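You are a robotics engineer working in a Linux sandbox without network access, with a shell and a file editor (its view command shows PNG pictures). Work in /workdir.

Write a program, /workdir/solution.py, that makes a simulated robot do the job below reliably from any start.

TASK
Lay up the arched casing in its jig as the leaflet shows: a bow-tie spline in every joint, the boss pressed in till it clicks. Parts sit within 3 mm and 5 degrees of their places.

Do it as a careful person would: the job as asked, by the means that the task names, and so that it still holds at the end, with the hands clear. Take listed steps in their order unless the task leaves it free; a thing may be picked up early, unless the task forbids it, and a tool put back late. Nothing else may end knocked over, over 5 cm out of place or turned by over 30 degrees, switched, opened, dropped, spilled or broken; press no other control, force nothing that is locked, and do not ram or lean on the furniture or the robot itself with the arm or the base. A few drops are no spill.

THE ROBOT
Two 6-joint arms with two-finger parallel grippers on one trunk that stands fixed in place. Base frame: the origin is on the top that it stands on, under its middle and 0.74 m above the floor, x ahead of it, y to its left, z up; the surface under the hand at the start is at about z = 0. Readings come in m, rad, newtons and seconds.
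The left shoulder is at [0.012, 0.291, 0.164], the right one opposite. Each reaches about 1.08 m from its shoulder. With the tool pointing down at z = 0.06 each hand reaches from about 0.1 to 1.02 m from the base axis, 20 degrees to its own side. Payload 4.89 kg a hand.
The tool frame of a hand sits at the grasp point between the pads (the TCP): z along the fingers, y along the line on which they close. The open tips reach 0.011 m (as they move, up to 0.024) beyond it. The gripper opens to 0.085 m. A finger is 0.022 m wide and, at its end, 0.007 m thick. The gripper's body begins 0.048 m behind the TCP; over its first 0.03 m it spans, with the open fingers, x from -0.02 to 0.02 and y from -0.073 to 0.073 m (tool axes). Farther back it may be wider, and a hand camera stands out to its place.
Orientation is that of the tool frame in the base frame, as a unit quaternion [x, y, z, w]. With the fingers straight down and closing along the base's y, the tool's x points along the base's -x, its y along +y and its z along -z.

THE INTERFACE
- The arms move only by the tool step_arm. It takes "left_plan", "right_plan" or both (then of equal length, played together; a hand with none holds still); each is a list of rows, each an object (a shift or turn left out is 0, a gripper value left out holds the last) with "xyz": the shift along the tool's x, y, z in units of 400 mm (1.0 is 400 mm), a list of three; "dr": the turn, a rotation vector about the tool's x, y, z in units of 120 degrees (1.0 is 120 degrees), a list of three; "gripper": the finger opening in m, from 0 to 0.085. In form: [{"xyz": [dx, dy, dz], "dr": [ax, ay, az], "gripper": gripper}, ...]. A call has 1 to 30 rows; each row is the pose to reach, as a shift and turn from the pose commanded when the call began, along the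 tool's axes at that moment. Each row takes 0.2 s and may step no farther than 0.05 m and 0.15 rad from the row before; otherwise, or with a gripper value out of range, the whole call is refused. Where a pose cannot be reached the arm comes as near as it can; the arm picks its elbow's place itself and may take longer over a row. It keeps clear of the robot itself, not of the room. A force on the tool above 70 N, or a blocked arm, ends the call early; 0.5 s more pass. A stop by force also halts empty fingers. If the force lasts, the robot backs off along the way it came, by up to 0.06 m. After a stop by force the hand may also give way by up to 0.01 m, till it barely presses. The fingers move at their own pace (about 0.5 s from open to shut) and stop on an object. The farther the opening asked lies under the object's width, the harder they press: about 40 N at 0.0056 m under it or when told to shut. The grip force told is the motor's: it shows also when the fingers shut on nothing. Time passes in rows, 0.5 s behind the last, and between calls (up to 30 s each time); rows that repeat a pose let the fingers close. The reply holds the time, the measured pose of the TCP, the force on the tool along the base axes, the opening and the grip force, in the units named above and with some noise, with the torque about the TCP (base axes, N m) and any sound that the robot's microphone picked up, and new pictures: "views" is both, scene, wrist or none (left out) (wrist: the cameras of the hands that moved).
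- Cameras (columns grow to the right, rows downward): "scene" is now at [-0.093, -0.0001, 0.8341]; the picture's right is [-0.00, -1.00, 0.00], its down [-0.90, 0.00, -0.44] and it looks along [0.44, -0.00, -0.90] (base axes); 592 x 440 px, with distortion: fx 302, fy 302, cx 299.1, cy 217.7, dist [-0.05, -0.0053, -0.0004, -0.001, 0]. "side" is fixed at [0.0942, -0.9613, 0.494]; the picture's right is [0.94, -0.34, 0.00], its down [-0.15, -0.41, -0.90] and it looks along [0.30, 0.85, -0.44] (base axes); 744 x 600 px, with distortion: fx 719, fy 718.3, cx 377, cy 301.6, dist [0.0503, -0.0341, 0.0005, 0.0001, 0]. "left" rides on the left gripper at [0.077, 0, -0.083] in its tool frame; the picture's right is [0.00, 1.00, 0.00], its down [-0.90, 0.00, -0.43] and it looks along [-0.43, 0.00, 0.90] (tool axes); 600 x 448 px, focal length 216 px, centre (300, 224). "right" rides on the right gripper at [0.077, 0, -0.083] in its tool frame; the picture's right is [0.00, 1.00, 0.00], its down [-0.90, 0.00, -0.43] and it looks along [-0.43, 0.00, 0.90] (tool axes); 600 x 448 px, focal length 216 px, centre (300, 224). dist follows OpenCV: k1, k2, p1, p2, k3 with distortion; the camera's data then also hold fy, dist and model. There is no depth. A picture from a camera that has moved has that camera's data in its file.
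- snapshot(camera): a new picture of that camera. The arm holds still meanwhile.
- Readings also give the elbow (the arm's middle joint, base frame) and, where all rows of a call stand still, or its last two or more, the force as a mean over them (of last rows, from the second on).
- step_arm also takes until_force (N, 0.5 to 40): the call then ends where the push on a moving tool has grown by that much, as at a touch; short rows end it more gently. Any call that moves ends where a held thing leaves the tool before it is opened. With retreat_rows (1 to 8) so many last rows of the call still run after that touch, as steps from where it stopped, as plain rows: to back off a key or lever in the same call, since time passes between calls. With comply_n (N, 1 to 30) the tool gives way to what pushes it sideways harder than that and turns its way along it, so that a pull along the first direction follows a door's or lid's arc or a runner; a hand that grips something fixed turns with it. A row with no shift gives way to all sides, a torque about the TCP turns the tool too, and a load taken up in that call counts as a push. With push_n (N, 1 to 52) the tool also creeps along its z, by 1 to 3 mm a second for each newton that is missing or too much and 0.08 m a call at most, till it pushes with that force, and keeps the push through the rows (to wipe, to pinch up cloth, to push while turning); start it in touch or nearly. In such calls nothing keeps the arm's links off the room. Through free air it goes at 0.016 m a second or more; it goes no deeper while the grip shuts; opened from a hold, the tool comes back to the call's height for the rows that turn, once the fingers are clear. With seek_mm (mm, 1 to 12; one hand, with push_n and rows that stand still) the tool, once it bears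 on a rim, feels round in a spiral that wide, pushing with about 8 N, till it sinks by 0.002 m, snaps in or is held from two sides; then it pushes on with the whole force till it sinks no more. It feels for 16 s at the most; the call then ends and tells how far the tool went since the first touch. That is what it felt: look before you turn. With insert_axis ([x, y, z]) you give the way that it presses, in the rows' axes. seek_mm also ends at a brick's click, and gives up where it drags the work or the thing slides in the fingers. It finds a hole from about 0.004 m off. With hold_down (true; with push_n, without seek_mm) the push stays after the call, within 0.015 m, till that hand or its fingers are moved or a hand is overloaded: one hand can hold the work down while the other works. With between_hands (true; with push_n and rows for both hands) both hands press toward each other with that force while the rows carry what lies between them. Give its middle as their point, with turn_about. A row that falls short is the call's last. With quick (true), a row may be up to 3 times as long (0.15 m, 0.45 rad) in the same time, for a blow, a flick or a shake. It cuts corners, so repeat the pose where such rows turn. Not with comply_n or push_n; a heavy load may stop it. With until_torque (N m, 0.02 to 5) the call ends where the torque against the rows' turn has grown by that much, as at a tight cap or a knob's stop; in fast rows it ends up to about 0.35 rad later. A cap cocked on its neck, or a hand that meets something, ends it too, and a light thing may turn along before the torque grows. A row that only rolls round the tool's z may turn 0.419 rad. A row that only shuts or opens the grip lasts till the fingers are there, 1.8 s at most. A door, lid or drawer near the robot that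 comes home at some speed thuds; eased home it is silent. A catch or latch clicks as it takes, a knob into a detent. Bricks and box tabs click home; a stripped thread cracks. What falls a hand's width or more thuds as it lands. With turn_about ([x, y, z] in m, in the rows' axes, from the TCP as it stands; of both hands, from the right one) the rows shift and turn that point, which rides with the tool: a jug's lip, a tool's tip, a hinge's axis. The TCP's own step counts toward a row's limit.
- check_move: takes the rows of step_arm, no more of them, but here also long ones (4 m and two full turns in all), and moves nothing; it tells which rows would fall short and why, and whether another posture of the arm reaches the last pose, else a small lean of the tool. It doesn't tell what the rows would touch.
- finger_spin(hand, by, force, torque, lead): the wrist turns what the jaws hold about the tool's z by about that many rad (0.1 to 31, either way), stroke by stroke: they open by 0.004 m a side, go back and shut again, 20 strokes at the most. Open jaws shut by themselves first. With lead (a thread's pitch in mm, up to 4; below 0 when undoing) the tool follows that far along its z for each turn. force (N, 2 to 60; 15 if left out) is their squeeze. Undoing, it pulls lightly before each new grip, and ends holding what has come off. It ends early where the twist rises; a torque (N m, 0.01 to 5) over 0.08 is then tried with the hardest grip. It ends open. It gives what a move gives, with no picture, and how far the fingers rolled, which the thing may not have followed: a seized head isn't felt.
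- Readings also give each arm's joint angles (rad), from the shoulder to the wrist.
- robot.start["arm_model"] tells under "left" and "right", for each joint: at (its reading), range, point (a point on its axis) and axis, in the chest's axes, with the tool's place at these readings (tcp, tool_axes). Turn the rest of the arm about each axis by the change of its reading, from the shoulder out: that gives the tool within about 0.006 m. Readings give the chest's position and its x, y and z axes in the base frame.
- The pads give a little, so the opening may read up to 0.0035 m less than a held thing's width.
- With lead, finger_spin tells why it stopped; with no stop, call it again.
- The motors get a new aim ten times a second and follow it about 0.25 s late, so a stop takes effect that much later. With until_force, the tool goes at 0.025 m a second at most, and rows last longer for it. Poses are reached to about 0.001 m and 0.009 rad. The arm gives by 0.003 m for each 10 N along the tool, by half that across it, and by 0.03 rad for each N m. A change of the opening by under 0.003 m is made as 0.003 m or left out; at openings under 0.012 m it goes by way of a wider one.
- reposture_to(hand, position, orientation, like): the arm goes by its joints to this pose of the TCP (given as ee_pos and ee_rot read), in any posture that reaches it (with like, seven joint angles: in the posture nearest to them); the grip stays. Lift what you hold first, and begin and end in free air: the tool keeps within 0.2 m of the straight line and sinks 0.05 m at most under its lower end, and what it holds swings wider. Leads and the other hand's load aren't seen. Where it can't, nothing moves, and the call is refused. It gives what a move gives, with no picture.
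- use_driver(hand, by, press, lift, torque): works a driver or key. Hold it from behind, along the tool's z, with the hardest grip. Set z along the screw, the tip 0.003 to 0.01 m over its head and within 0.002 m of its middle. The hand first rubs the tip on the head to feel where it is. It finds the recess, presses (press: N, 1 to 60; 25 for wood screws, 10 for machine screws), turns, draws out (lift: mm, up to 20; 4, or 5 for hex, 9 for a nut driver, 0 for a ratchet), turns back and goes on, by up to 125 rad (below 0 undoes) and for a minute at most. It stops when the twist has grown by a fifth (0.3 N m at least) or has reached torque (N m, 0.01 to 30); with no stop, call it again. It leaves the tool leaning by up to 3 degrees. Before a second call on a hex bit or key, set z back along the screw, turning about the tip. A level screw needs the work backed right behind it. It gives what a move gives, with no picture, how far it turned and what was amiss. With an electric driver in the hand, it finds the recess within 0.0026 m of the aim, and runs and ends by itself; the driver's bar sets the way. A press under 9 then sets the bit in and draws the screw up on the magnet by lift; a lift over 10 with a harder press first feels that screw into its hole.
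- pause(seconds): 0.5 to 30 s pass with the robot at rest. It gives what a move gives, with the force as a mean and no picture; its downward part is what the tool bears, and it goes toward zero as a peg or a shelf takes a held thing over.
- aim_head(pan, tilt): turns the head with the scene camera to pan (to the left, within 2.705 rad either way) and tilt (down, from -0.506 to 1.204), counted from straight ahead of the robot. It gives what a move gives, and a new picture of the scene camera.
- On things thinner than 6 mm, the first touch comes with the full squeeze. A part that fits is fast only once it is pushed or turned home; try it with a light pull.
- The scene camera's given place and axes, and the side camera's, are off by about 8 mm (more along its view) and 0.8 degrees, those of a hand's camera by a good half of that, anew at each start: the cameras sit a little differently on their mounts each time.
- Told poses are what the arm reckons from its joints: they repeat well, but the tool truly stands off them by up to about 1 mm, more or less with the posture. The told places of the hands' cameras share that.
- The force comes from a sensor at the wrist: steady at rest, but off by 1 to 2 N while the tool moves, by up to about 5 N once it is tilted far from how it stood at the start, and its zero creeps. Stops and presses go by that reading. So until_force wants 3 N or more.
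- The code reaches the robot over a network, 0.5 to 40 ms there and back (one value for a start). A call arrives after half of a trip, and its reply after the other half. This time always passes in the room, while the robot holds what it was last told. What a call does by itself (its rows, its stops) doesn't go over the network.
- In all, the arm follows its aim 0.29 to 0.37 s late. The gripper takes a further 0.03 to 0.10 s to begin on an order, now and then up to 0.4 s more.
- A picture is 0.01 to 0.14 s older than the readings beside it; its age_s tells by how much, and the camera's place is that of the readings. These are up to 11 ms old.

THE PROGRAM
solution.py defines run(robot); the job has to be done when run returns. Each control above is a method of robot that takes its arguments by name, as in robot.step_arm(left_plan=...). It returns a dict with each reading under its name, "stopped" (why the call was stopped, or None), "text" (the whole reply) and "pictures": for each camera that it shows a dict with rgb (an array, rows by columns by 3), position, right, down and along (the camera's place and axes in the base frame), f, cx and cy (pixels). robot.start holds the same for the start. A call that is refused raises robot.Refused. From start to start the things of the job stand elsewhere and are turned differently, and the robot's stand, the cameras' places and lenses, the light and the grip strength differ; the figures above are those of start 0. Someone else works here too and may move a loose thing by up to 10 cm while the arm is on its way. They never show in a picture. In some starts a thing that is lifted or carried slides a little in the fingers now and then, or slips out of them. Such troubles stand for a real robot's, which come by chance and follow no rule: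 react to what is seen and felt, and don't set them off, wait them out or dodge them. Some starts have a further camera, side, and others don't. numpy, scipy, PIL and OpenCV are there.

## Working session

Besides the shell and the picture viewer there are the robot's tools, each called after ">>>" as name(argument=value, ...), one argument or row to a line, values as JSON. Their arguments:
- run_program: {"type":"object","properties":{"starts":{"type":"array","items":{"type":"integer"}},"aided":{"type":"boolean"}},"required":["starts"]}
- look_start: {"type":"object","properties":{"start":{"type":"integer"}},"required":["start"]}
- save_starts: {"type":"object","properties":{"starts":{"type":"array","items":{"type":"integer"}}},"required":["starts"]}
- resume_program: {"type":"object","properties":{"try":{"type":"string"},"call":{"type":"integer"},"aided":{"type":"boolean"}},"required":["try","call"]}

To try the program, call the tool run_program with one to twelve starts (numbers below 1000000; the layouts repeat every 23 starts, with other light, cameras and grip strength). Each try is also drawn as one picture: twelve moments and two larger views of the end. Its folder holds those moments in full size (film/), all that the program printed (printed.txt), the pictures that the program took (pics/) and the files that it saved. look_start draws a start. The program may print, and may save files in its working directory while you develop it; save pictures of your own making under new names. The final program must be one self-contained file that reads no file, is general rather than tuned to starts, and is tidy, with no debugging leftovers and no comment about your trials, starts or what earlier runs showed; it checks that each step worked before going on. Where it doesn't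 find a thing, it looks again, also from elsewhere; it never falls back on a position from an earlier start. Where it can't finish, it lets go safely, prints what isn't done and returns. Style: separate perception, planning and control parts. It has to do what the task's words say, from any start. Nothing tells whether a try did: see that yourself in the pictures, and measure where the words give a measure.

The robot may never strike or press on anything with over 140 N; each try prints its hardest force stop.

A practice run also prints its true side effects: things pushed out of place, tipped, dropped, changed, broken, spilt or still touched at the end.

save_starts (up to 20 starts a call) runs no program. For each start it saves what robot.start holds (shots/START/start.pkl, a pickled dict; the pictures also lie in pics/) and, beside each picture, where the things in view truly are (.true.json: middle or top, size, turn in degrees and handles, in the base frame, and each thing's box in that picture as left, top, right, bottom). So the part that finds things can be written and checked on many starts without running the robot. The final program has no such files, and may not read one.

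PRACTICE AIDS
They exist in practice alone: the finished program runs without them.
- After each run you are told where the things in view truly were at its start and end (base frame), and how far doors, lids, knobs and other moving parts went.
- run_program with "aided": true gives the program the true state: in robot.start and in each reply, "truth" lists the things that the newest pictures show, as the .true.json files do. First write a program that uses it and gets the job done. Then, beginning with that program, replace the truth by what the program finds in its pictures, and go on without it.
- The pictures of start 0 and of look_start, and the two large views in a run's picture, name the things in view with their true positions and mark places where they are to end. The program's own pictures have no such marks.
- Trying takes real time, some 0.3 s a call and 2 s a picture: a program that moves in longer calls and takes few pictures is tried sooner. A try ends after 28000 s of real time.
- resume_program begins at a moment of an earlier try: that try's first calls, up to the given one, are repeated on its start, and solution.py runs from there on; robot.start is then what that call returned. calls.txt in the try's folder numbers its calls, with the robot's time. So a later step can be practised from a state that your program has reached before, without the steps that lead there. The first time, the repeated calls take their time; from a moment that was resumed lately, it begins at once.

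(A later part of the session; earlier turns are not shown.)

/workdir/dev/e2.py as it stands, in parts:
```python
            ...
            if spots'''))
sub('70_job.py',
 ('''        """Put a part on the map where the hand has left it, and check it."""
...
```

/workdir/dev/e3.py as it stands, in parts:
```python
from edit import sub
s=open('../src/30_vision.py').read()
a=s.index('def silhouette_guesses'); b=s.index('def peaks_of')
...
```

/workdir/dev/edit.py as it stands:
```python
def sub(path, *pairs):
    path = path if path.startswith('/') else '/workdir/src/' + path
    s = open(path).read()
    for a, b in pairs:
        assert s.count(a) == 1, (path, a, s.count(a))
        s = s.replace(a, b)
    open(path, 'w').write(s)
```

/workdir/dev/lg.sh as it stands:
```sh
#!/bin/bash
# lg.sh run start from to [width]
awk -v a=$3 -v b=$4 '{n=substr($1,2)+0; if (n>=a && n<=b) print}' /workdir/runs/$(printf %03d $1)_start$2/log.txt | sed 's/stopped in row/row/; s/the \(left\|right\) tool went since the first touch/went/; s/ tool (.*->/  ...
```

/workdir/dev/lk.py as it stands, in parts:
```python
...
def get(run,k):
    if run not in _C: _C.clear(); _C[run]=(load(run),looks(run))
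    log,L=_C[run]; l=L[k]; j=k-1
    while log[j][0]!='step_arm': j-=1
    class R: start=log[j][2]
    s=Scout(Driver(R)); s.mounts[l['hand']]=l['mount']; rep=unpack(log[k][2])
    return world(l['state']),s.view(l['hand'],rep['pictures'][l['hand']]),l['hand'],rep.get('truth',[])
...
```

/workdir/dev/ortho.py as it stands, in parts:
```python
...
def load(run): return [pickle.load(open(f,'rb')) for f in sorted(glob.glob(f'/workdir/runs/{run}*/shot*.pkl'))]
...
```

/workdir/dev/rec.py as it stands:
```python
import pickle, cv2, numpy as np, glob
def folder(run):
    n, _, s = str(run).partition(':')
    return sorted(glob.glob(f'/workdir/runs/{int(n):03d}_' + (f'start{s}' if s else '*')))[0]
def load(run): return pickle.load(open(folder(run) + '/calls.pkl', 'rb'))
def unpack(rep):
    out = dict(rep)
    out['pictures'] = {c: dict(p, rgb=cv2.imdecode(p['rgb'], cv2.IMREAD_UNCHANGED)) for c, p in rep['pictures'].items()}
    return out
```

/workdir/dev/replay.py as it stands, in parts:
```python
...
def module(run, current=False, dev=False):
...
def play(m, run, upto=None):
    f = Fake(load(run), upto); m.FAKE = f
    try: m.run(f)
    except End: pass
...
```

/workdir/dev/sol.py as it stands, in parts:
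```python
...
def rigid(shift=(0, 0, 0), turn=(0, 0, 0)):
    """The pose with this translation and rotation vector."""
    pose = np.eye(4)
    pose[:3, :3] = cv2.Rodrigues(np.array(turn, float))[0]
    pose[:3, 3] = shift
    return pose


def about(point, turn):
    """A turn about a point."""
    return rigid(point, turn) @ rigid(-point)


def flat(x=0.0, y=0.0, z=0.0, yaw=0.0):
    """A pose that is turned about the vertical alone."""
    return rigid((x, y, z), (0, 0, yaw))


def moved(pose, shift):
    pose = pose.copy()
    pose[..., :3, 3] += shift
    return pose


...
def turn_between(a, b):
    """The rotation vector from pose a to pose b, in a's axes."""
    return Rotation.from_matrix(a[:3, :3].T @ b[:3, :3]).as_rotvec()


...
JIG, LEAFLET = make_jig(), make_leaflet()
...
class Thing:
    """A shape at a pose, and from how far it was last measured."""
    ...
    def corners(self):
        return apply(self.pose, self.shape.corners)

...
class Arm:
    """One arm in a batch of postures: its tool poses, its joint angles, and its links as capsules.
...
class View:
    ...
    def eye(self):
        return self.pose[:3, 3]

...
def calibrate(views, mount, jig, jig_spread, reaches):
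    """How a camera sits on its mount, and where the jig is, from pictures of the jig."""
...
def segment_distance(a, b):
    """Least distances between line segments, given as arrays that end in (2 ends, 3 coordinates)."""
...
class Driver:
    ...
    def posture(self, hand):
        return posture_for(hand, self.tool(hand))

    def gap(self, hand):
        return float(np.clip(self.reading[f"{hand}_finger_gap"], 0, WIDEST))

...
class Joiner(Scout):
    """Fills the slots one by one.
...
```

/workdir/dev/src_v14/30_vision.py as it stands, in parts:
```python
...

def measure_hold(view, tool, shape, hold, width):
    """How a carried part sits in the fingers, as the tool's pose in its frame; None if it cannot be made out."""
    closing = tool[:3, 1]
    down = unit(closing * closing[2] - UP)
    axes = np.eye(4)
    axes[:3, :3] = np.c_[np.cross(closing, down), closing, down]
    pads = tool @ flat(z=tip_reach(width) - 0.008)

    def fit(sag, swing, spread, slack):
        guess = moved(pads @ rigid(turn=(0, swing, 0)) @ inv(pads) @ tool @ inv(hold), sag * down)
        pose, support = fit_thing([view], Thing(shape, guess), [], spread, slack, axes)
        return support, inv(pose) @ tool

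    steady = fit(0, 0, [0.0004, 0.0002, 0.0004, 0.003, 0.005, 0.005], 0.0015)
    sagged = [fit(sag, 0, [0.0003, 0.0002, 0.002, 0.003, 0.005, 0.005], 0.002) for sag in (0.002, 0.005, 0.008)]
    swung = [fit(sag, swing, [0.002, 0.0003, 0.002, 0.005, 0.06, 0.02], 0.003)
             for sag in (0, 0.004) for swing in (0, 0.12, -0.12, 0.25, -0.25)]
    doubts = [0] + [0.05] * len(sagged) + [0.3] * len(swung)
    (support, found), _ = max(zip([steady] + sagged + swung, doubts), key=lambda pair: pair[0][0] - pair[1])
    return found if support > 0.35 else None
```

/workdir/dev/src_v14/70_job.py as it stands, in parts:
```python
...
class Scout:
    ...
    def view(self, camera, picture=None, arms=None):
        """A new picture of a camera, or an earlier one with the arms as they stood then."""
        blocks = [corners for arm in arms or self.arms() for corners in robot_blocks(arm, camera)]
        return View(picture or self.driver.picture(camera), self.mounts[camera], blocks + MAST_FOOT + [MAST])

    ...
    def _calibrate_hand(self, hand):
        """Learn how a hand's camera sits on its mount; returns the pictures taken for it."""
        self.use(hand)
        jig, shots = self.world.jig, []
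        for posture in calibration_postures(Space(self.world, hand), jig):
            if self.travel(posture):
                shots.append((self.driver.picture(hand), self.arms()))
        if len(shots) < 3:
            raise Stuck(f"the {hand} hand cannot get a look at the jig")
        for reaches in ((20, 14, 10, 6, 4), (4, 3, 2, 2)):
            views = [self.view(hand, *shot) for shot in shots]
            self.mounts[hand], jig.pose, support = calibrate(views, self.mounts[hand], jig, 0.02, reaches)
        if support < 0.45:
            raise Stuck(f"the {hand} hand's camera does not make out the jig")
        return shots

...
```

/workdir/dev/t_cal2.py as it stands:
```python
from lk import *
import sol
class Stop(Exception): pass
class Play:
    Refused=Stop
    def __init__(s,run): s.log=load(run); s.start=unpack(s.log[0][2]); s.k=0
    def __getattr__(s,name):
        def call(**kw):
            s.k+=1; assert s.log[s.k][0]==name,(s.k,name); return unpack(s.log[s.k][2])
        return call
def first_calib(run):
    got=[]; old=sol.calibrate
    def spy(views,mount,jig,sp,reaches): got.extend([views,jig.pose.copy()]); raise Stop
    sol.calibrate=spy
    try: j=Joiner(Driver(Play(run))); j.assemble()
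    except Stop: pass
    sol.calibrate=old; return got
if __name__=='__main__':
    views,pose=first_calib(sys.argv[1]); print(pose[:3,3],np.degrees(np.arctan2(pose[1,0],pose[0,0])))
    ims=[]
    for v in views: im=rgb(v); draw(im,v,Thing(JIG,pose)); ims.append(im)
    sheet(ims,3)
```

View /workdir/view/a.png

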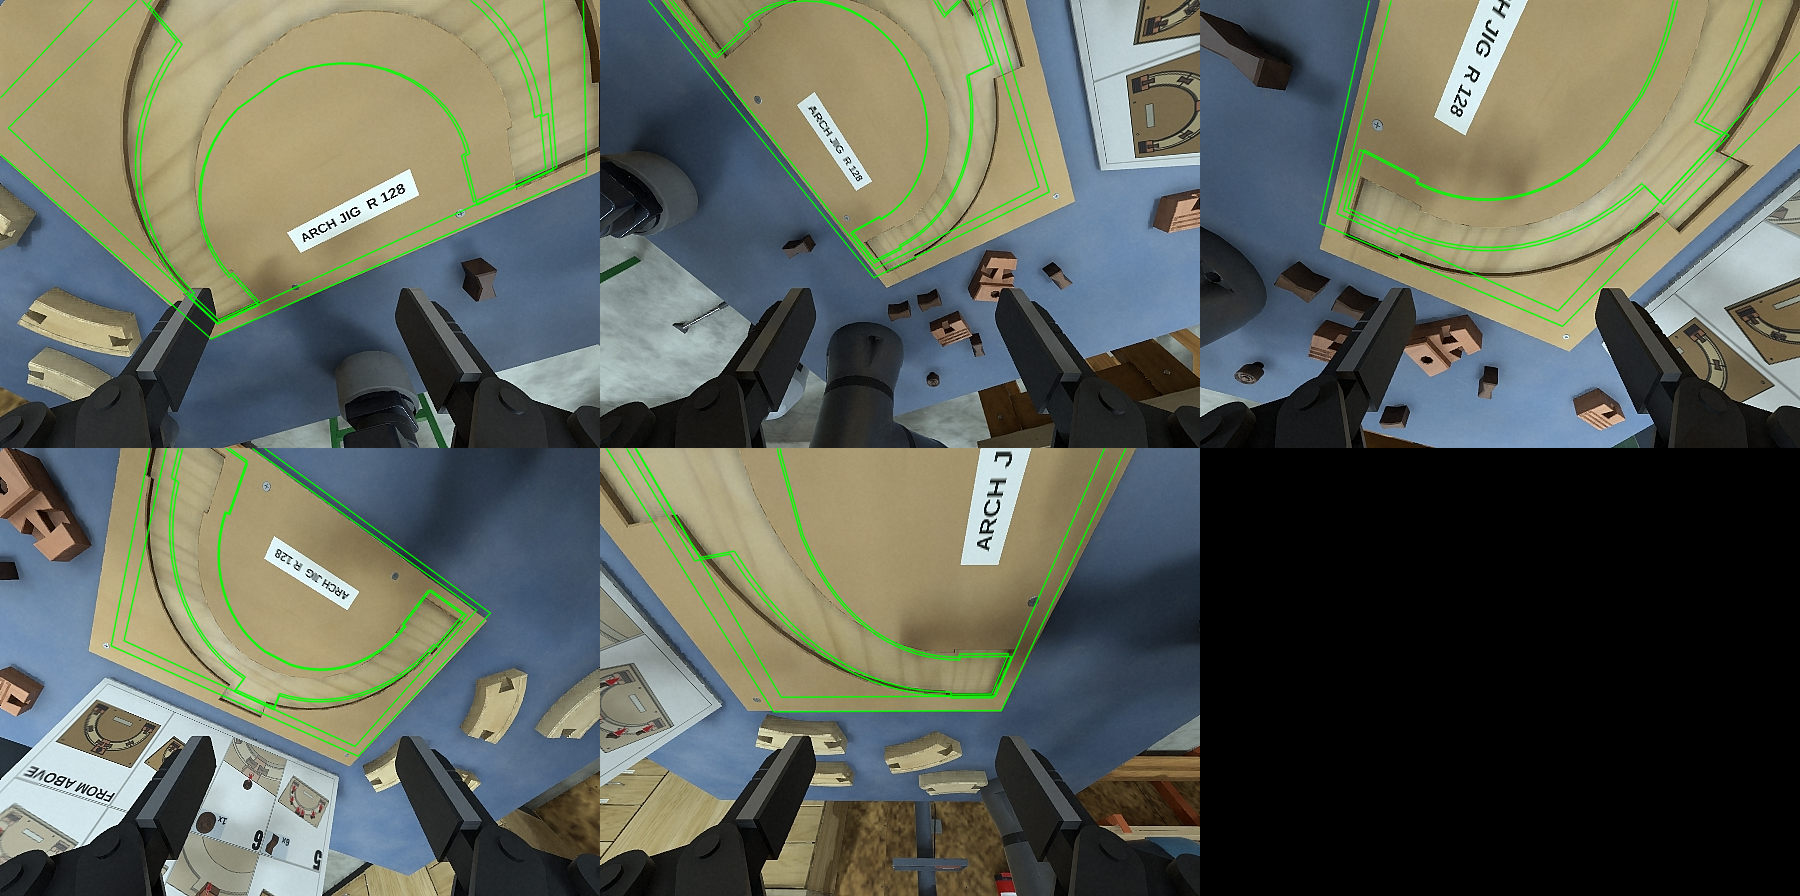

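```bash
cd /workdir/dev && cat > t_cal3.py <<'E'
from t_cal2 import *
import time
rng=np.random.default_rng(int(sys.argv[1]))
def fit(views,pose,mount,grid,reaches):
    fits=[calibrate(views,mount,Thing(JIG,moved(pose,(x,y,0))),0.02,reaches) for x,y in grid]
    m,p,_=max(fits,key=lambda f:f[2]); return calibrate(views,m,Thing(JIG,p),0.02,(4,3,2,2)),[round(f[2],2) for f in fits]
G={'one':([(0,0)],(20,14,10,6,4)),'nine':(list(itertools.product((0,-0.018,0.018),repeat=2)),(20,14,10,6,4)),'wide':([(0,0)],(45,30,20,14,10,6,4)),
 'ninewide':(list(itertools.product((0,-0.02,0.02),repeat=2)),(30,20,14,10,6,4))}
for run in sys.argv[2:]:
    views,pose=first_calib(run); (m0,p0,s0),ss=fit(views,pose,np.eye(4),*G['nine'])
    print(run,'mount',(m0[:3,3]*1000).round(1),np.degrees(turn_between(np.eye(4),m0)).round(1),'jig off',((pose-p0)[:2,3]*1000).round(1),round(s0,2),ss,flush=True)
    res={k:[] for k in G}
    for n in range(5):
        m=m0@rigid(rng.normal(0,[0.007,0.007,0.01]),rng.normal(0,0.012,3)); p=moved(p0@flat(yaw=rng.normal(0,0.02)),np.r_[rng.normal(0,0.018,2),0])
        for k,g in G.items():
            t=time.time(); (m1,p1,s1),_=fit(views,p,m,*g); res[k].append(int(norm(m1[:3,3]-m0[:3,3])<0.0006 and norm(p1[:3,3]-p0[:3,3])<0.0006))
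    print('   ',res,round(time.time()-t,1),flush=True)
E
(timeout 560 python t_cal3.py 0 20:36 19:69 19:71 19:73 19:74 19:75 > /tmp/c1.txt 2>&1 &); timeout 560 python t_cal3.py 1 19:78 19:82 19:83 19:86 19:88 19:89 > /tmp/c2.txt 2>&1; sleep 15; cat /tmp/c1.txt /tmp/c2.txt
```

```text
20:36 mount [-1.7 -6.4 17.1] [ 0.2 -0.5 -0.1] jig off [-14.3  15.2] 0.81 [0.42, 0.91, 0.31, 0.29, 0.25, 0.28, 0.92, 0.91, 0.28]
    {'one': [1, 1, 1, 1, 1], 'nine': [1, 1, 1, 1, 1], 'wide': [1, 1, 1, 1, 1], 'ninewide': [1, 1, 1, 1, 1]} 4.0
19:69 mount [-2.4 -1.6  4.3] [0.1 0.  0.2] jig off [-8.4  9.3] 0.8 [0.92, 0.92, 0.33, 0.35, 0.4, 0.27, 0.92, 0.92, 0.4]
    {'one': [0, 0, 1, 0, 0], 'nine': [1, 1, 1, 0, 1], 'wide': [1, 1, 1, 0, 1], 'ninewide': [1, 1, 1, 0, 1]} 5.9
19:71 mount [ 5.6  1.6 -3. ] [-0.2 -0.3 -0.4] jig off [-5.  -0.6] 0.78 [0.9, 0.91, 0.9, 0.45, 0.37, 0.41, 0.9, 0.44, 0.47]
    {'one': [0, 1, 0, 1, 0], 'nine': [1, 1, 1, 1, 1], 'wide': [1, 1, 1, 1, 1], 'ninewide': [1, 1, 1, 1, 1]} 4.8
19:73 mount [-1.   2.3 -9.6] [-0.1  0.3 -0.7] jig off [  4.7 -14.2] 0.76 [0.88, 0.3, 0.88, 0.88, 0.34, 0.88, 0.25, 0.28, 0.36]
    {'one': [1, 1, 1, 0, 0], 'nine': [1, 1, 1, 1, 1], 'wide': [1, 1, 1, 0, 1], 'ninewide': [1, 1, 1, 1, 1]} 3.6
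19:74 mount [ 2.2 -3.   5.8] [-0.2  0.  -0.3] jig off [ -1.8 -10.5] 0.8 [0.92, 0.91, 0.92, 0.92, 0.21, 0.92, 0.92, 0.31, 0.92]
    {'one': [0, 0, 1, 1, 1], 'nine': [1, 1, 1, 1, 1], 'wide': [1, 1, 1, 1, 1], 'ninewide': [1, 1, 1, 1, 1]} 3.9
19:75 mount [-2.1 -4.1  7.7] [ 0.2  0.5 -0.1] jig off [ 6.9 -0.4] 0.79 [0.91, 0.91, 0.91, 0.91, 0.88, 0.91, 0.55, 0.42, 0.42]
    {'one': [0, 0, 1, 0, 0], 'nine': [1, 0, 1, 0, 1], 'wide': [1, 1, 1, 0, 1], 'ninewide': [1, 1, 1, 0, 1]} 3.7
19:78 mount [-1.9 -2.9 -3.7] [0.2 0.4 0.1] jig off [-8.8 -9.6] 0.79 [0.91, 0.42, 0.91, 0.42, 0.29, 0.41, 0.91, 0.38, 0.91]
    {'one': [1, 1, 0, 1, 0], 'nine': [1, 1, 1, 1, 1], 'wide': [1, 1, 1, 1, 1], 'ninewide': [1, 1, 1, 1, 1]} 4.7
19:82 mount [ 1.2 -3.5 -4.3] [ 0.  -0.4  0.2] jig off [-6.5  3.6] 0.8 [0.91, 0.91, 0.91, 0.91, 0.85, 0.25, 0.91, 0.91, 0.91]
    {'one': [1, 0, 1, 1, 1], 'nine': [1, 1, 1, 1, 1], 'wide': [1, 1, 1, 1, 1], 'ninewide': [1, 1, 1, 1, 1]} 5.7
19:83 mount [2.2 0.2 1.3] [ 0.   0.4 -0.2] jig off [16.   2.7] 0.78 [0.92, 0.92, 0.92, 0.92, 0.92, 0.92, 0.3, 0.25, 0.21]
    {'one': [1, 1, 1, 0, 1], 'nine': [1, 1, 1, 0, 1], 'wide': [1, 1, 1, 0, 1], 'ninewide': [1, 1, 1, 1, 1]} 5.3
19:86 mount [0.  4.1 2.1] [-0.1 -0.3  0.3] jig off [4.4 3. ] 0.81 [0.93, 0.93, 0.93, 0.93, 0.93, 0.75, 0.89, 0.47, 0.37]
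    {'one': [1, 1, 0, 1, 0], 'nine': [1, 1, 1, 1, 1], 'wide': [1, 1, 1, 1, 1], 'ninewide': [1, 1, 1, 1, 1]} 3.7
19:88 mount [0.1 3.6 2.4] [ 0.2 -0.  -0.3] jig off [19.7 16.5] 0.81 [0.91, 0.91, 0.25, 0.91, 0.91, 0.31, 0.24, 0.34, 0.22]
    {'one': [0, 0, 0, 1, 1], 'nine': [1, 1, 1, 1, 1], 'wide': [1, 1, 1, 1, 1], 'ninewide': [1, 1, 1, 1, 1]} 3.7
19:89 mount [-1.6  1.8 -7.5] [-0.2 -0.1  0.1] jig off [ -9.6 -10.2] 0.81 [0.92, 0.92, 0.92, 0.92, 0.21, 0.92, 0.92, 0.89, 0.92]
    {'one': [0, 1, 1, 1, 1], 'nine': [1, 1, 1, 1, 1], 'wide': [1, 1, 1, 1, 1], 'ninewide': [1, 1, 1, 1, 1]} 3.2
```

```bash
cd /workdir/dev && python - <<'E'
from edit import sub
sub('30_vision.py',
('''def measure_hold(view, tool, shape, hold, width):
''','''def calibrate_coarsely(views, jig):
    """A first calibration, for a jig that may be centimetres off: it is tried at places ever farther about."""
    fits = []
    for x, y in sorted(itertools.product(0.02 * np.arange(-2, 3), repeat=2), key=norm):
        fits.append(calibrate(views, np.eye(4), Thing(JIG, flat(x, y) @ jig.pose), 0.02, (45, 30, 20, 14, 10, 6, 4)))
        if fits[-1][2] > 0.8:
            break
    return max(fits, key=lambda fit: fit[2])


def measure_hold(view, tool, shape, hold, width):
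'''))
sub('70_job.py',
('''        for reaches in ((20, 14, 10, 6, 4), (4, 3, 2, 2)):
            views = [self.view(hand, *shot) for shot in shots]
            self.mounts[hand], jig.pose, support = calibrate(views, self.mounts[hand], jig, 0.02, reaches)
''','''        self.mounts[hand], jig.pose, _ = calibrate_coarsely([self.view(hand, *shot) for shot in shots], jig)
        views = [self.view(hand, *shot) for shot in shots]
        self.mounts[hand], jig.pose, support = calibrate(views, self.mounts[hand], jig, 0.02, (4, 3, 2, 2))
'''))
E
cd .. && ./build.sh dev && cd dev && cat > t_cal4.py <<'E'
from t_cal2 import *
import time
rng=np.random.default_rng(int(sys.argv[1]))
def fit(views,pose):
    m,p,s=calibrate_coarsely(views,Thing(JIG,pose)); return *calibrate(views,m,Thing(JIG,p),0.02,(4,3,2,2)),s
for run in sys.argv[2:]:
    views,pose=first_calib(run); m0,p0,s0,_=fit(views,pose); told=[v.told for v in views]; res=[]
    for n in range(8):
        e=rigid(rng.normal(0,[0.007,0.007,0.011]),rng.normal(0,0.013,3)); p=moved(p0@flat(yaw=rng.normal(0,0.025)),np.r_[rng.normal(0,0.022,2),0])
        for v,t in zip(views,told): v.told=t@m0@e
        t=time.time(); m1,p1,s1,s=fit(views,p); res.append((round(1000*float(norm((e@m1)[:3,3])),1),round(1000*float(norm(p1[:3,3]-p0[:3,3])),1),round(time.time()-t)))
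    print(run,round(s0,2),res,flush=True)
E
(timeout 560 python t_cal4.py 0 20:36 19:69 19:71 19:73 19:74 19:75 > /tmp/c1.txt 2>&1 &); timeout 560 python t_cal4.py 1 19:78 19:82 19:83 19:86 19:88 19:89 > /tmp/c2.txt 2>&1; sleep 15; cat /tmp/c1.txt /tmp/c2.txt
```

```text
20:36 0.81 [(0.1, 0.0, 1), (0.0, 0.0, 1), (0.1, 0.0, 1), (0.0, 0.0, 1), (0.1, 0.0, 1), (0.1, 0.0, 1), (0.0, 0.0, 1), (0.1, 0.0, 1)]
19:69 0.8 [(0.0, 0.0, 6), (0.0, 0.0, 2), (0.0, 0.0, 1), (0.0, 0.0, 1), (0.0, 0.0, 2), (0.0, 0.0, 1), (0.0, 0.0, 1), (0.0, 0.0, 1)]
19:71 0.78 [(0.0, 0.0, 1), (0.0, 0.0, 1), (0.0, 0.0, 3), (0.0, 0.0, 3), (0.0, 0.0, 1), (0.0, 0.0, 3), (0.0, 0.0, 1), (0.0, 0.0, 1)]
19:73 0.76 [(0.0, 0.0, 1), (0.0, 0.0, 1), (0.0, 0.0, 1), (0.0, 0.0, 1), (0.0, 0.0, 7), (0.0, 0.0, 1), (0.0, 0.0, 1), (0.0, 0.0, 1)]
19:74 0.8 [(0.0, 0.0, 1), (0.0, 0.0, 1), (0.0, 0.0, 1), (0.0, 0.0, 1), (0.0, 0.0, 1), (0.0, 0.0, 1), (0.0, 0.0, 1), (0.0, 0.0, 1)]
19:75 0.79 [(0.0, 0.0, 1), (0.0, 0.0, 1), (0.0, 0.0, 1), (0.0, 0.0, 1), (0.0, 0.0, 3), (0.0, 0.0, 5), (0.0, 0.0, 1), (0.0, 0.0, 1)]
19:78 0.78 [(0.0, 0.0, 1), (0.0, 0.0, 1), (0.0, 0.0, 3), (0.0, 0.0, 1), (0.0, 0.0, 1), (0.0, 0.0, 1), (0.0, 0.0, 1), (0.0, 0.0, 1)]
19:82 0.8 [(0.0, 0.0, 1), (0.0, 0.0, 1), (0.0, 0.0, 1), (0.0, 0.0, 1), (0.0, 0.0, 1), (0.0, 0.0, 6), (0.0, 0.0, 1), (0.0, 0.0, 1)]
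19:83 0.78 [(0.0, 0.0, 1), (0.0, 0.0, 1), (0.0, 0.0, 1), (0.0, 0.0, 1), (0.0, 0.0, 1), (0.0, 0.0, 1), (0.0, 0.0, 1), (0.0, 0.0, 1)]
19:86 0.81 [(0.0, 0.0, 1), (0.0, 0.0, 2), (0.0, 0.0, 1), (0.0, 0.0, 1), (0.0, 0.0, 1), (0.0, 0.0, 1), (0.0, 0.0, 9), (0.0, 0.0, 1)]
19:88 0.8 [(0.0, 0.0, 2), (0.0, 0.0, 1), (0.0, 0.0, 1), (0.0, 0.0, 1), (0.0, 0.0, 1), (0.0, 0.0, 1), (0.0, 0.0, 1), (0.0, 0.0, 1)]
19:89 0.81 [(0.0, 0.0, 1), (0.0, 0.0, 1), (0.0, 0.0, 1), (0.0, 0.0, 1), (0.0, 0.0, 2), (0.0, 0.0, 1), (0.0, 0.0, 1), (0.0, 0.0, 1)]
```

```bash
cd /workdir/dev && echo 35; ./lg.sh 20 35 440 517 170 | grep -v "look right\|look left"; echo 38; ./lg.sh 20 38 440 455 170; echo 39; ./lg.sh 20 39 500 600 170 | grep -v "look right\|look left\|no boss can"; echo 46; ./lg.sh 20 46 335 400 170| grep -v "look right\|look left"
```

```text
35
#443 SABOTAGE
#444 SETBACK a part slipped out of the fingers
#444 FIND MISSING ['boss'] [ 0.4 -0. 0.1]
#448 on jig boss: False
#476 on jig boss: False
#480 on jig boss: (439.9,-93.3,46.1 yaw31.9 tilt176.6)
#480 SHIFT boss (439.9,-93.3,46.1 yaw31.9 tilt176.6) right w0.027 cost 50.9 lean 20 -> (539.5,-278.8,19.7 yaw31.9 tilt180.0)
#490 SETBACK the fingers did not shut on the part
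#490 SHIFT boss (438.8,-92.1,46.8 yaw32.1 tilt177.3) left w0.027 cost 53.2 lean 20 -> (379.5,-308.8,19.7 yaw32.1 tilt180.0)
#503 SETBACK the fingers did not shut on the part
#503 SHIFT boss (438.6,-93.1,49.6 yaw31.3 tilt173.9) left w0.027 cost 53.2 lean 21 -> (379.5,-308.8,19.7 yaw31.3 tilt180.0)
#506 SETBACK there is no room for the fingers
#506 SHIFT boss (438.8,-93.4,50.0 yaw31.2 tilt176.1) right w0.027 cost 52.0 lean 20 -> (439.5,-308.8,19.7 yaw31.2 tilt180.0)
#513 SETBACK there is no room for the fingers
#515 SETBACK no boss can be reached
#515 SHIFT boss (439.9,-92.6,47.9 yaw31.3 tilt177.8) right w0.027 cost 50.9 lean 20 -> (539.5,-278.8,19.7 yaw31.3 tilt180.0)
38
#440 inspect top left spline [ 0.3 -0.6 0.1]mm [ 0.2 -0. -0.2]deg True
#440 == boss t=866.1
#440 SEAT boss (426.4,-501.0,-0.0 yaw15.2 tilt0.0) right w0.027 cost 0.0 lean 0 -> (444.1,19.1,43.0 yaw-0.2 tilt0.0)
#441 step_arm {} ['hardest press of base, trunk or arm so far: 79 N'] [0.4262, -0.5011, 0.0901] [0.0, 0.1, 0.5] 0.0405
#443 look right 1 known, lacking [] strays 0
#444 step_arm {} ['hardest press of base, trunk or arm so far: 79 N'] [0.4273, -0.4999, 0.0651] [-0.6, -0.1, 0.1] 0.0405
#445 step_arm {'until_force': 8} ['hardest press of base, trunk or arm so far: 79 N'] [0.4269, -0.4996, 0.0309] [-0.5, 0.1, 0.3] 0.0405
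#446 step_arm {} ['hardest press of base, trunk or arm so far: 79 N'] [0.4269, -0.4996, 0.0309] [-0.3, 0.2, 0.2] 0.0275
#447 step_arm {} ['hardest press of base, trunk or arm so far: 79 N'] [0.4266, -0.5, 0.0904] [-0.3, 0.6, 0.2] 0.0275
#448 SABOTAGE
#448 step_arm {} ['hardest press of base, trunk or arm so far: 79 N'] [0.4437, 0.0194, 0.1338] [0.1, 0.4, 0.0] 0.0
#449 step_arm {} ['hardest press of base, trunk or arm so far: 79 N'] [0.4436, 0.0193, 0.1734] [-0.3, -0.5, 0.4] 0.0
#449 SETBACK a part slipped out of the fingers
#449 FIND MISSING ['boss'] [0.4 0. 0.1]
#450 step_arm {} ['hardest press of base, trunk or arm so far: 79 N'] [0.425, -0.0132, 0.1369] [-0.1, -0.1, 0.7] 0.0853
#451 look right 1 known, lacking [] strays 0
#452 step_arm {} ['hardest press of base, trunk or arm so far: 79 N'] [0.5079, 0.0644, 0.1242] [0.1, 0.5, 0.0] 0.0853
#453 look right 1 known, lacking [] strays 0
#453 SETBACK no boss can be reached
#454 step_arm {} ['hardest press of base, trunk or arm so far: 79 N'] [0.47, 0.0655, 0.1247] [-0.1, 0.3, 0.4] 0.0853
#455 look right 1 known, lacking [] strays 0
#455 SETBACK no boss can be reached
39
#506 SABOTAGE
#508 SETBACK a part slipped out of the fingers
#508 FIND MISSING ['boss'] [0.4 0.1 0.1]
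#512 on jig boss: False
#521 SHIFT boss (431.0,-275.7,4.7 yaw174.2 tilt46.0) left w0.027 cost 3.5 lean 20 -> (381.0,-227.3,0.0 yaw174.2 tilt0.0)
#529 set down at (381.0,-227.3,0.0 yaw174.2 tilt0.0)
#533 step_arm {'until_force': 5} ['row 3 (left hand): TOUCH'] [0.3797, -0.235, 0.0295] [0.0, 1.2, 1.8] 0.0279
#536 SEAT boss (381.5,-227.7,-0.0 yaw174.2 tilt0.0) left w0.027 cost 0.0 lean 0 -> (444.6,69.2,43.0 yaw-90.1 tilt0.0)
#544 SABOTAGE
#546 SETBACK a part slipped out of the fingers
#546 FIND MISSING ['boss'] [0.4 0.1 0.1]
#552 SHIFT boss (413.7,-156.8,4.7 yaw-51.7 tilt46.0) left w0.027 cost 5.0 lean 43 -> (411.0,-207.3,0.0 yaw-51.7 tilt0.0)
#556 SETBACK a part is not where it was
#588 SHIFT boss (413.4,-156.2,4.7 yaw-53.5 tilt46.0) left w0.027 cost 5.0 lean 43 -> (411.0,-207.3,0.0 yaw-53.5 tilt0.0)
#597 SETBACK the fingers did not shut on the part
46
#340 SABOTAGE
#341 SETBACK a part slipped out of the fingers
#341 FIND MISSING ['boss'] [ 0.4 -0. 0.1]
#346 on jig boss: (249.5,-135.6,32.3 yaw-8.5 tilt48.3)
#346 SHIFT boss (249.5,-135.6,32.3 yaw-8.5 tilt48.3) right w0.027 cost 16.0 lean 22 -> (369.7,-302.6,4.7 yaw-8.5 tilt46.0)
#355 SETBACK the fingers did not shut on the part
#355 SHIFT boss (249.8,-136.7,31.1 yaw-8.5 tilt48.4) right w0.027 cost 16.0 lean 22 -> (369.7,-302.6,4.7 yaw-8.5 tilt46.0)
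#359 SETBACK a part is not where it was
#359 FIND MISSING ['boss'] [ 0.2 -0.1 0. ]
#363 on jig boss: (358.8,-45.4,35.4 yaw109.4 tilt47.8)
#363 SHIFT boss (358.8,-45.4,35.4 yaw109.4 tilt47.8) right w0.027 cost 8.6 lean 10 -> (378.6,-309.6,0.0 yaw-160.6 tilt0.0)
#366 SETBACK a part is not where it was
#366 FIND MISSING ['boss'] [ 0.4 -0. 0. ]
#370 on jig boss: False
#390 on jig boss: False
#394 on jig boss: False
```

```bash
cd /workdir/dev && for f in ../runs/0{1,2}*/log.txt; do m=$(grep -m1 "hardest press" $f | cut -c1-150); [ -n "$m" ] && echo "$f $m | $(grep -o 'so far: [0-9]* N' $f | tail -1)"; done; k=$(grep -m1 "hardest press" ../runs/020_start38/log.txt | sed 's/#\([0-9]*\).*/\1/'); ./lg.sh 20 38 $((k-22)) $((k+3)) 220
```

```text
../runs/017_start8/log.txt #84     step_arm {'until_force': 5} ['the left forearm leant on something, up to 72 N', 'hardest press of base, trunk or arm so far: 69 N', 'stopped i | so far: 69 N
../runs/020_start38/log.txt #418     step_arm {'until_force': 5} ['the right wrist leant on something, up to 80 N', 'hardest press of base, trunk or arm so far: 79 N', 'stopped i | so far: 79 N
#399 look left 1 known, lacking ['spline'] strays 0
#402 look left 2 known, lacking [] strays 0
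#402 SHIFT spline (575.5,-314.8,10.0 yaw-142.1 tilt90.0) right w0.036 cost 6.7 lean 30 -> (529.9,-309.3,0.0 yaw-172.1 tilt0.0)
#409 look right 2 known, lacking [] strays 0
#413 set down at (529.9,-309.3,0.0 yaw-172.1 tilt0.0)
#418 step_arm {'until_force': 5} ['the right wrist leant on something, up to 80 N', 'hardest press of base, trunk or arm so far: 79 N', 'row 3 (right hand): the arm was blocked (hand on something outside)'] [0.5456, -0.3
#419 step_arm {} ['hardest press of base, trunk or arm so far: 79 N'] [0.5457, -0.3066, 0.0365] [0.8, 1.7, -1.8] 0.0489
#420 step_arm {} ['hardest press of base, trunk or arm so far: 79 N'] [0.575, -0.3022, 0.0886] [0.7, 1.4, -2.0] 0.0489
#421 look right 2 known, lacking [] strays 0
#421 SEAT spline (525.5,-309.3,0.0 yaw7.7 tilt0.0) right w0.0166 cost 2.0 lean 10 -> (407.7,43.3,30.0 yaw8.8 tilt0.0)
```

```bash
cd /workdir/dev && cat > t_lean2.py <<'E'
from lk import *
from replay import *
run,k=sys.argv[1],int(sys.argv[2]); m=module(run); J=[]
old=m.Joiner.__init__
def init(s,d): old(s,d); J.append(s)
m.Joiner.__init__=init
play(m,run,k); j=J[0]; w=j.world; h=j.hand; L=load(run)
for i in range(k-2,k+1):
    r=L[i][2]; print(i,L[i][0],r.get(h+'_ee_pos'),r.get(h+'_ft_force'),r.get(h+'_joint angles'))
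print([l for l in L[k][2]['text'].split('\n') if 'leant' in l or 'stopped' in l])
arm=m.Arm(h,j.driver.posture(h),j.driver.gap(h)); print('posture',j.driver.posture(h).round(3)); print('tool',arm.tools[0].round(2)); print(arm.links[0].round(3).reshape(12,6)); print('leaflet',w.leaflet.corners.round(3)); print('table',w.table)
print([t for t in L[k][2]['truth'] if t['name']=='leaflet'])
E
python t_lean2.py 20:38 418; ls ../runs/020_start38/film
```

```text
replay ends at 419
416 check_move None None None
417 step_arm [0.5657, -0.3042, 0.0493] [0.6, 1.6, -2.1] [0.016, 0.852, 0.0, 1.215, 1.025, 1.679, -0.059]
418 step_arm [0.5456, -0.3066, 0.0362] [0.6, 1.8, -1.9] [0.012, 0.815, 0.0, 1.318, 1.107, 1.682, -0.061]
['the right wrist leant on something, up to 80 N', 'stopped in row 3 (right hand): the arm was blocked (hand on something outside); the commanded pose is now the measured one']
posture [ 0.012  0.487  0.036  1.026  1.681 -0.061]
tool [[-0.51 -0.14 -0.85  0.55]
 [-0.07  0.99 -0.12 -0.31]
 [ 0.86 -0.   -0.51  0.04]
 [ 0.    0.    0.    1.  ]]
[[ 0.06  -0.42   0.064  0.06  -0.42   0.184]
 [ 0.06  -0.382  0.164  0.058 -0.262  0.164]
 [ 0.058 -0.282  0.164  0.349 -0.278  0.438]
 [ 0.369 -0.409  0.455  0.701 -0.405  0.246]
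 [ 0.701 -0.425  0.246  0.699 -0.285  0.246]
 [ 0.694 -0.278  0.255  0.756 -0.277  0.152]
 [ 0.768 -0.275  0.171  0.7   -0.285  0.13 ]
 [ 0.673 -0.289  0.113  0.626 -0.295  0.085]
 [ 0.584 -0.311  0.173  0.581 -0.291  0.173]
 [ 0.594 -0.326  0.064  0.587 -0.275  0.063]
 [ 0.567 -0.277  0.052  0.542 -0.281  0.036]
 [ 0.575 -0.329  0.052  0.549 -0.332  0.036]]
leaflet [[ 0.536  0.231  0.   ]
 [ 0.713  0.226  0.265]
 [ 0.729  0.226  0.   ]
 [ 0.525 -0.189  0.   ]
 [ 0.702 -0.194  0.265]
 [ 0.718 -0.194  0.   ]]
table [[-0.09007272  0.61922103]
 [-0.08861926 -0.57929856]
 [ 0.86226916 -0.57814544]
 [ 0.86081576  0.62037414]]
[{'name': 'leaflet', 'centre': [0.628, 0.021, 0.133], 'size': [0.42, 0.193, 0.265], 'yaw': -92.0, 'tilt': 0, 'foot_top_z': [0.0, 0.265]}]
00_0s.png
01_34s.png
02_72s.png
03_114s.png
04_166s.png
05_239s.png
06_338s.png
07_459s.png
08_649s.png
09_755s.png
10_883s.png
11_986s.png
```

```bash
cd /workdir/dev && python - <<'E'
from rec import *
a=cv2.imread('../runs/020_start38/film/00_0s.png'); b=cv2.imread('../runs/020_start38/film/11_986s.png'); print(a.shape)
L=load('20:38'); ps=unpack(L[0][2])['pictures']; print(list(ps))
ims=[cv2.resize(b,(600,448))]+[cv2.resize(unpack(L[k][2])['pictures'][c]['rgb'][...,::-1],(600,448)) for k,c in ((409,'right'),(421,'right'))]+[cv2.resize(ps['side' if 'side' in ps else 'left']['rgb'][...,::-1],(600,448))]
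cv2.imwrite('../view/a.png',np.vstack([np.hstack(ims[:2]),np.hstack(ims[2:])]))
E
grep -m1 -B6 "leant" ../runs/017_start8/log.txt | cut -c1-250; k=84; python t_lean2.py 17:8 84 | head -24
```

```text
(400, 640, 3)
['scene', 'right', 'left', 'side']
#71   look left 13 known, lacking ['segment'] strays 1
#71 ARRANGED []
#71 ARRANGE no way segment 6
#71 ARRANGE segment 3 (528.6,314.0,-0.0 yaw97.2 tilt0.0) left 0.0525 -> (577.7,338.8,53.3 yaw-69.7 tilt90.0)
#75   look left 13 known, lacking ['segment'] strays 1
#79   set down at (577.7,338.8,53.3 yaw-69.7 tilt90.0)
#84     step_arm {'until_force': 5} ['the left forearm leant on something, up to 72 N', 'hardest press of base, trunk or arm so far: 69 N', 'stopped in row 3 (left hand): the arm was blocked (forearm on something outside)'] [0.5527, 0.3271, 0.0865] [
replay ends at 85
82 check_move None None None
83 step_arm [0.5483, 0.3126, 0.093] [-2.2, -2.6, 0.5] [0.237, 0.38, 0.0, 2.37, 3.353, 2.21, 0.236]
84 step_arm [0.5527, 0.3271, 0.0865] [-1.7, -2.5, -0.6] [0.197, 0.41, 0.0, 2.384, 3.435, 2.185, 0.195]
['the left forearm leant on something, up to 72 N', 'stopped in row 3 (left hand): the arm was blocked (forearm on something outside); the commanded pose is now the measured one']
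posture [ 0.2  0.5  0.1 -0.6  2.2  0.2]
tool [[-0.7 -0.3  0.6  0.6]
 [-0.   0.9  0.5  0.3]
 [-0.7  0.3 -0.7  0.1]
 [ 0.  -0.   0.   1. ]]
[[0.1 0.4 0.1 0.1 0.4 0.2]
 [0.1 0.4 0.2 0.  0.3 0.2]
 [0.  0.3 0.2 0.2 0.3 0.5]
 [0.2 0.4 0.6 0.4 0.4 0.2]
 [0.4 0.4 0.2 0.3 0.2 0.2]
 [0.3 0.2 0.2 0.4 0.2 0.3]
 [0.4 0.2 0.3 0.4 0.2 0.2]
 [0.5 0.3 0.2 0.5 0.3 0.1]
 [0.4 0.3 0.1 0.4 0.3 0.1]
 [0.5 0.3 0.1 0.5 0.3 0.1]
 [0.5 0.3 0.1 0.6 0.3 0.1]
 [0.5 0.3 0.1 0.5 0.4 0.1]]
leaflet [[ 0.5  0.2  0. ]
 [ 0.7  0.2  0.3]
```

View /workdir/view/a.png

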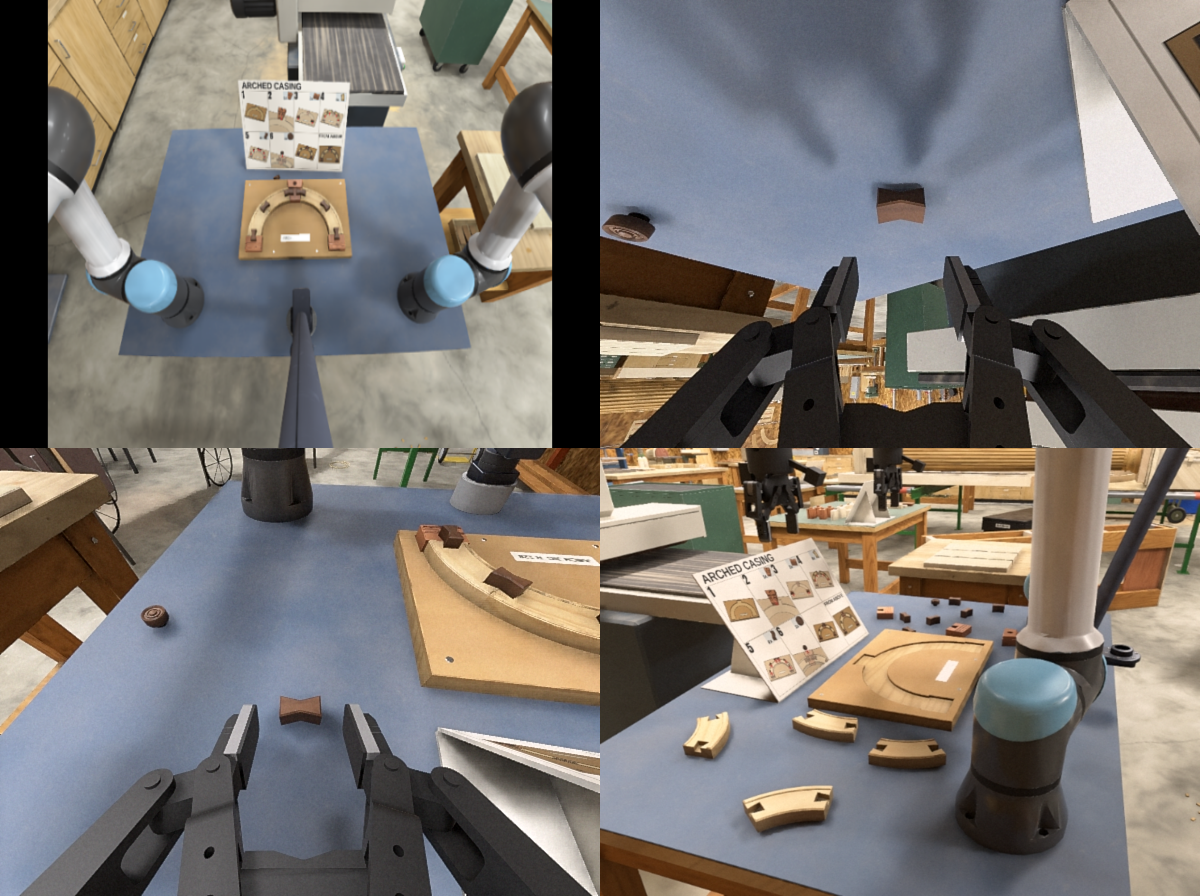

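```bash
cd /workdir/dev && cat >> t_lean2.py <<'E'
np.set_printoptions(precision=3)
a,b=m.OWN_PAIRS; d=m.segment_distance(arm.links[:,a],arm.links[:,b])[0]-m.Arm.RADII[a]-m.Arm.RADII[b]
print([(int(a[i]),int(b[i]),round(float(d[i]),3)) for i in np.argsort(d)[:4]]); print(arm.links[0].reshape(12,6)[3:9])
print([(t['name'],t['centre'],t['size']) for t in L[k][2]['truth'] if t['centre'][1]>0.15])
E
python t_lean2.py 17:8 84 | tail -8; ls ../shots | tr '\n' ' '; python - <<'E'
import cv2,numpy as np,glob
ims=[]
for s in range(23):
    f=sorted(glob.glob(f'/workdir/shots/{s}/pics/*scene.png'))[0]; im=cv2.imread(f); h,w=im.shape[:2]; im=cv2.resize(im[:h//2,w//5:-w//5],(266,166)); cv2.putText(im,str(s),(3,14),0,0.5,(0,255,255),2); ims.append(im)
ims.append(ims[0]*0)
cv2.imwrite('/workdir/view/a.png',np.vstack([np.hstack(ims[i:i+6]) for i in range(0,24,6)]))
E
```

```text
[(8, 3, 0.093), (9, 3, 0.093), (5, 2, 0.174), (4, 2, 0.179)]
[[0.225 0.38  0.554 0.356 0.354 0.185]
 [0.359 0.373 0.185 0.332 0.236 0.185]
 [0.323 0.231 0.179 0.417 0.212 0.251]
 [0.397 0.204 0.258 0.445 0.242 0.205]
 [0.464 0.257 0.185 0.496 0.282 0.149]
 [0.417 0.287 0.09  0.423 0.269 0.083]]
[('curved casing segment', [0.1, 0.293, 0.011], [0.124, 0.06, 0.022]), ('curved casing segment', [0.396, 0.341, 0.052], [0.124, 0.06, 0.022]), ('curved casing segment', [0.566, 0.333, 0.073], [0.124, 0.06, 0.022]), ('curved casing segment', [0.415, 0.49, 0.011], [0.124, 0.06, 0.022])]
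0 1 10 11 12 13 14 15 16 17 18 19 2 20 21 22 23 24 25 26 27 28 29 3 30 31 32 33 34 35 36 37 38 39 4 5 6 7 8 9 
```

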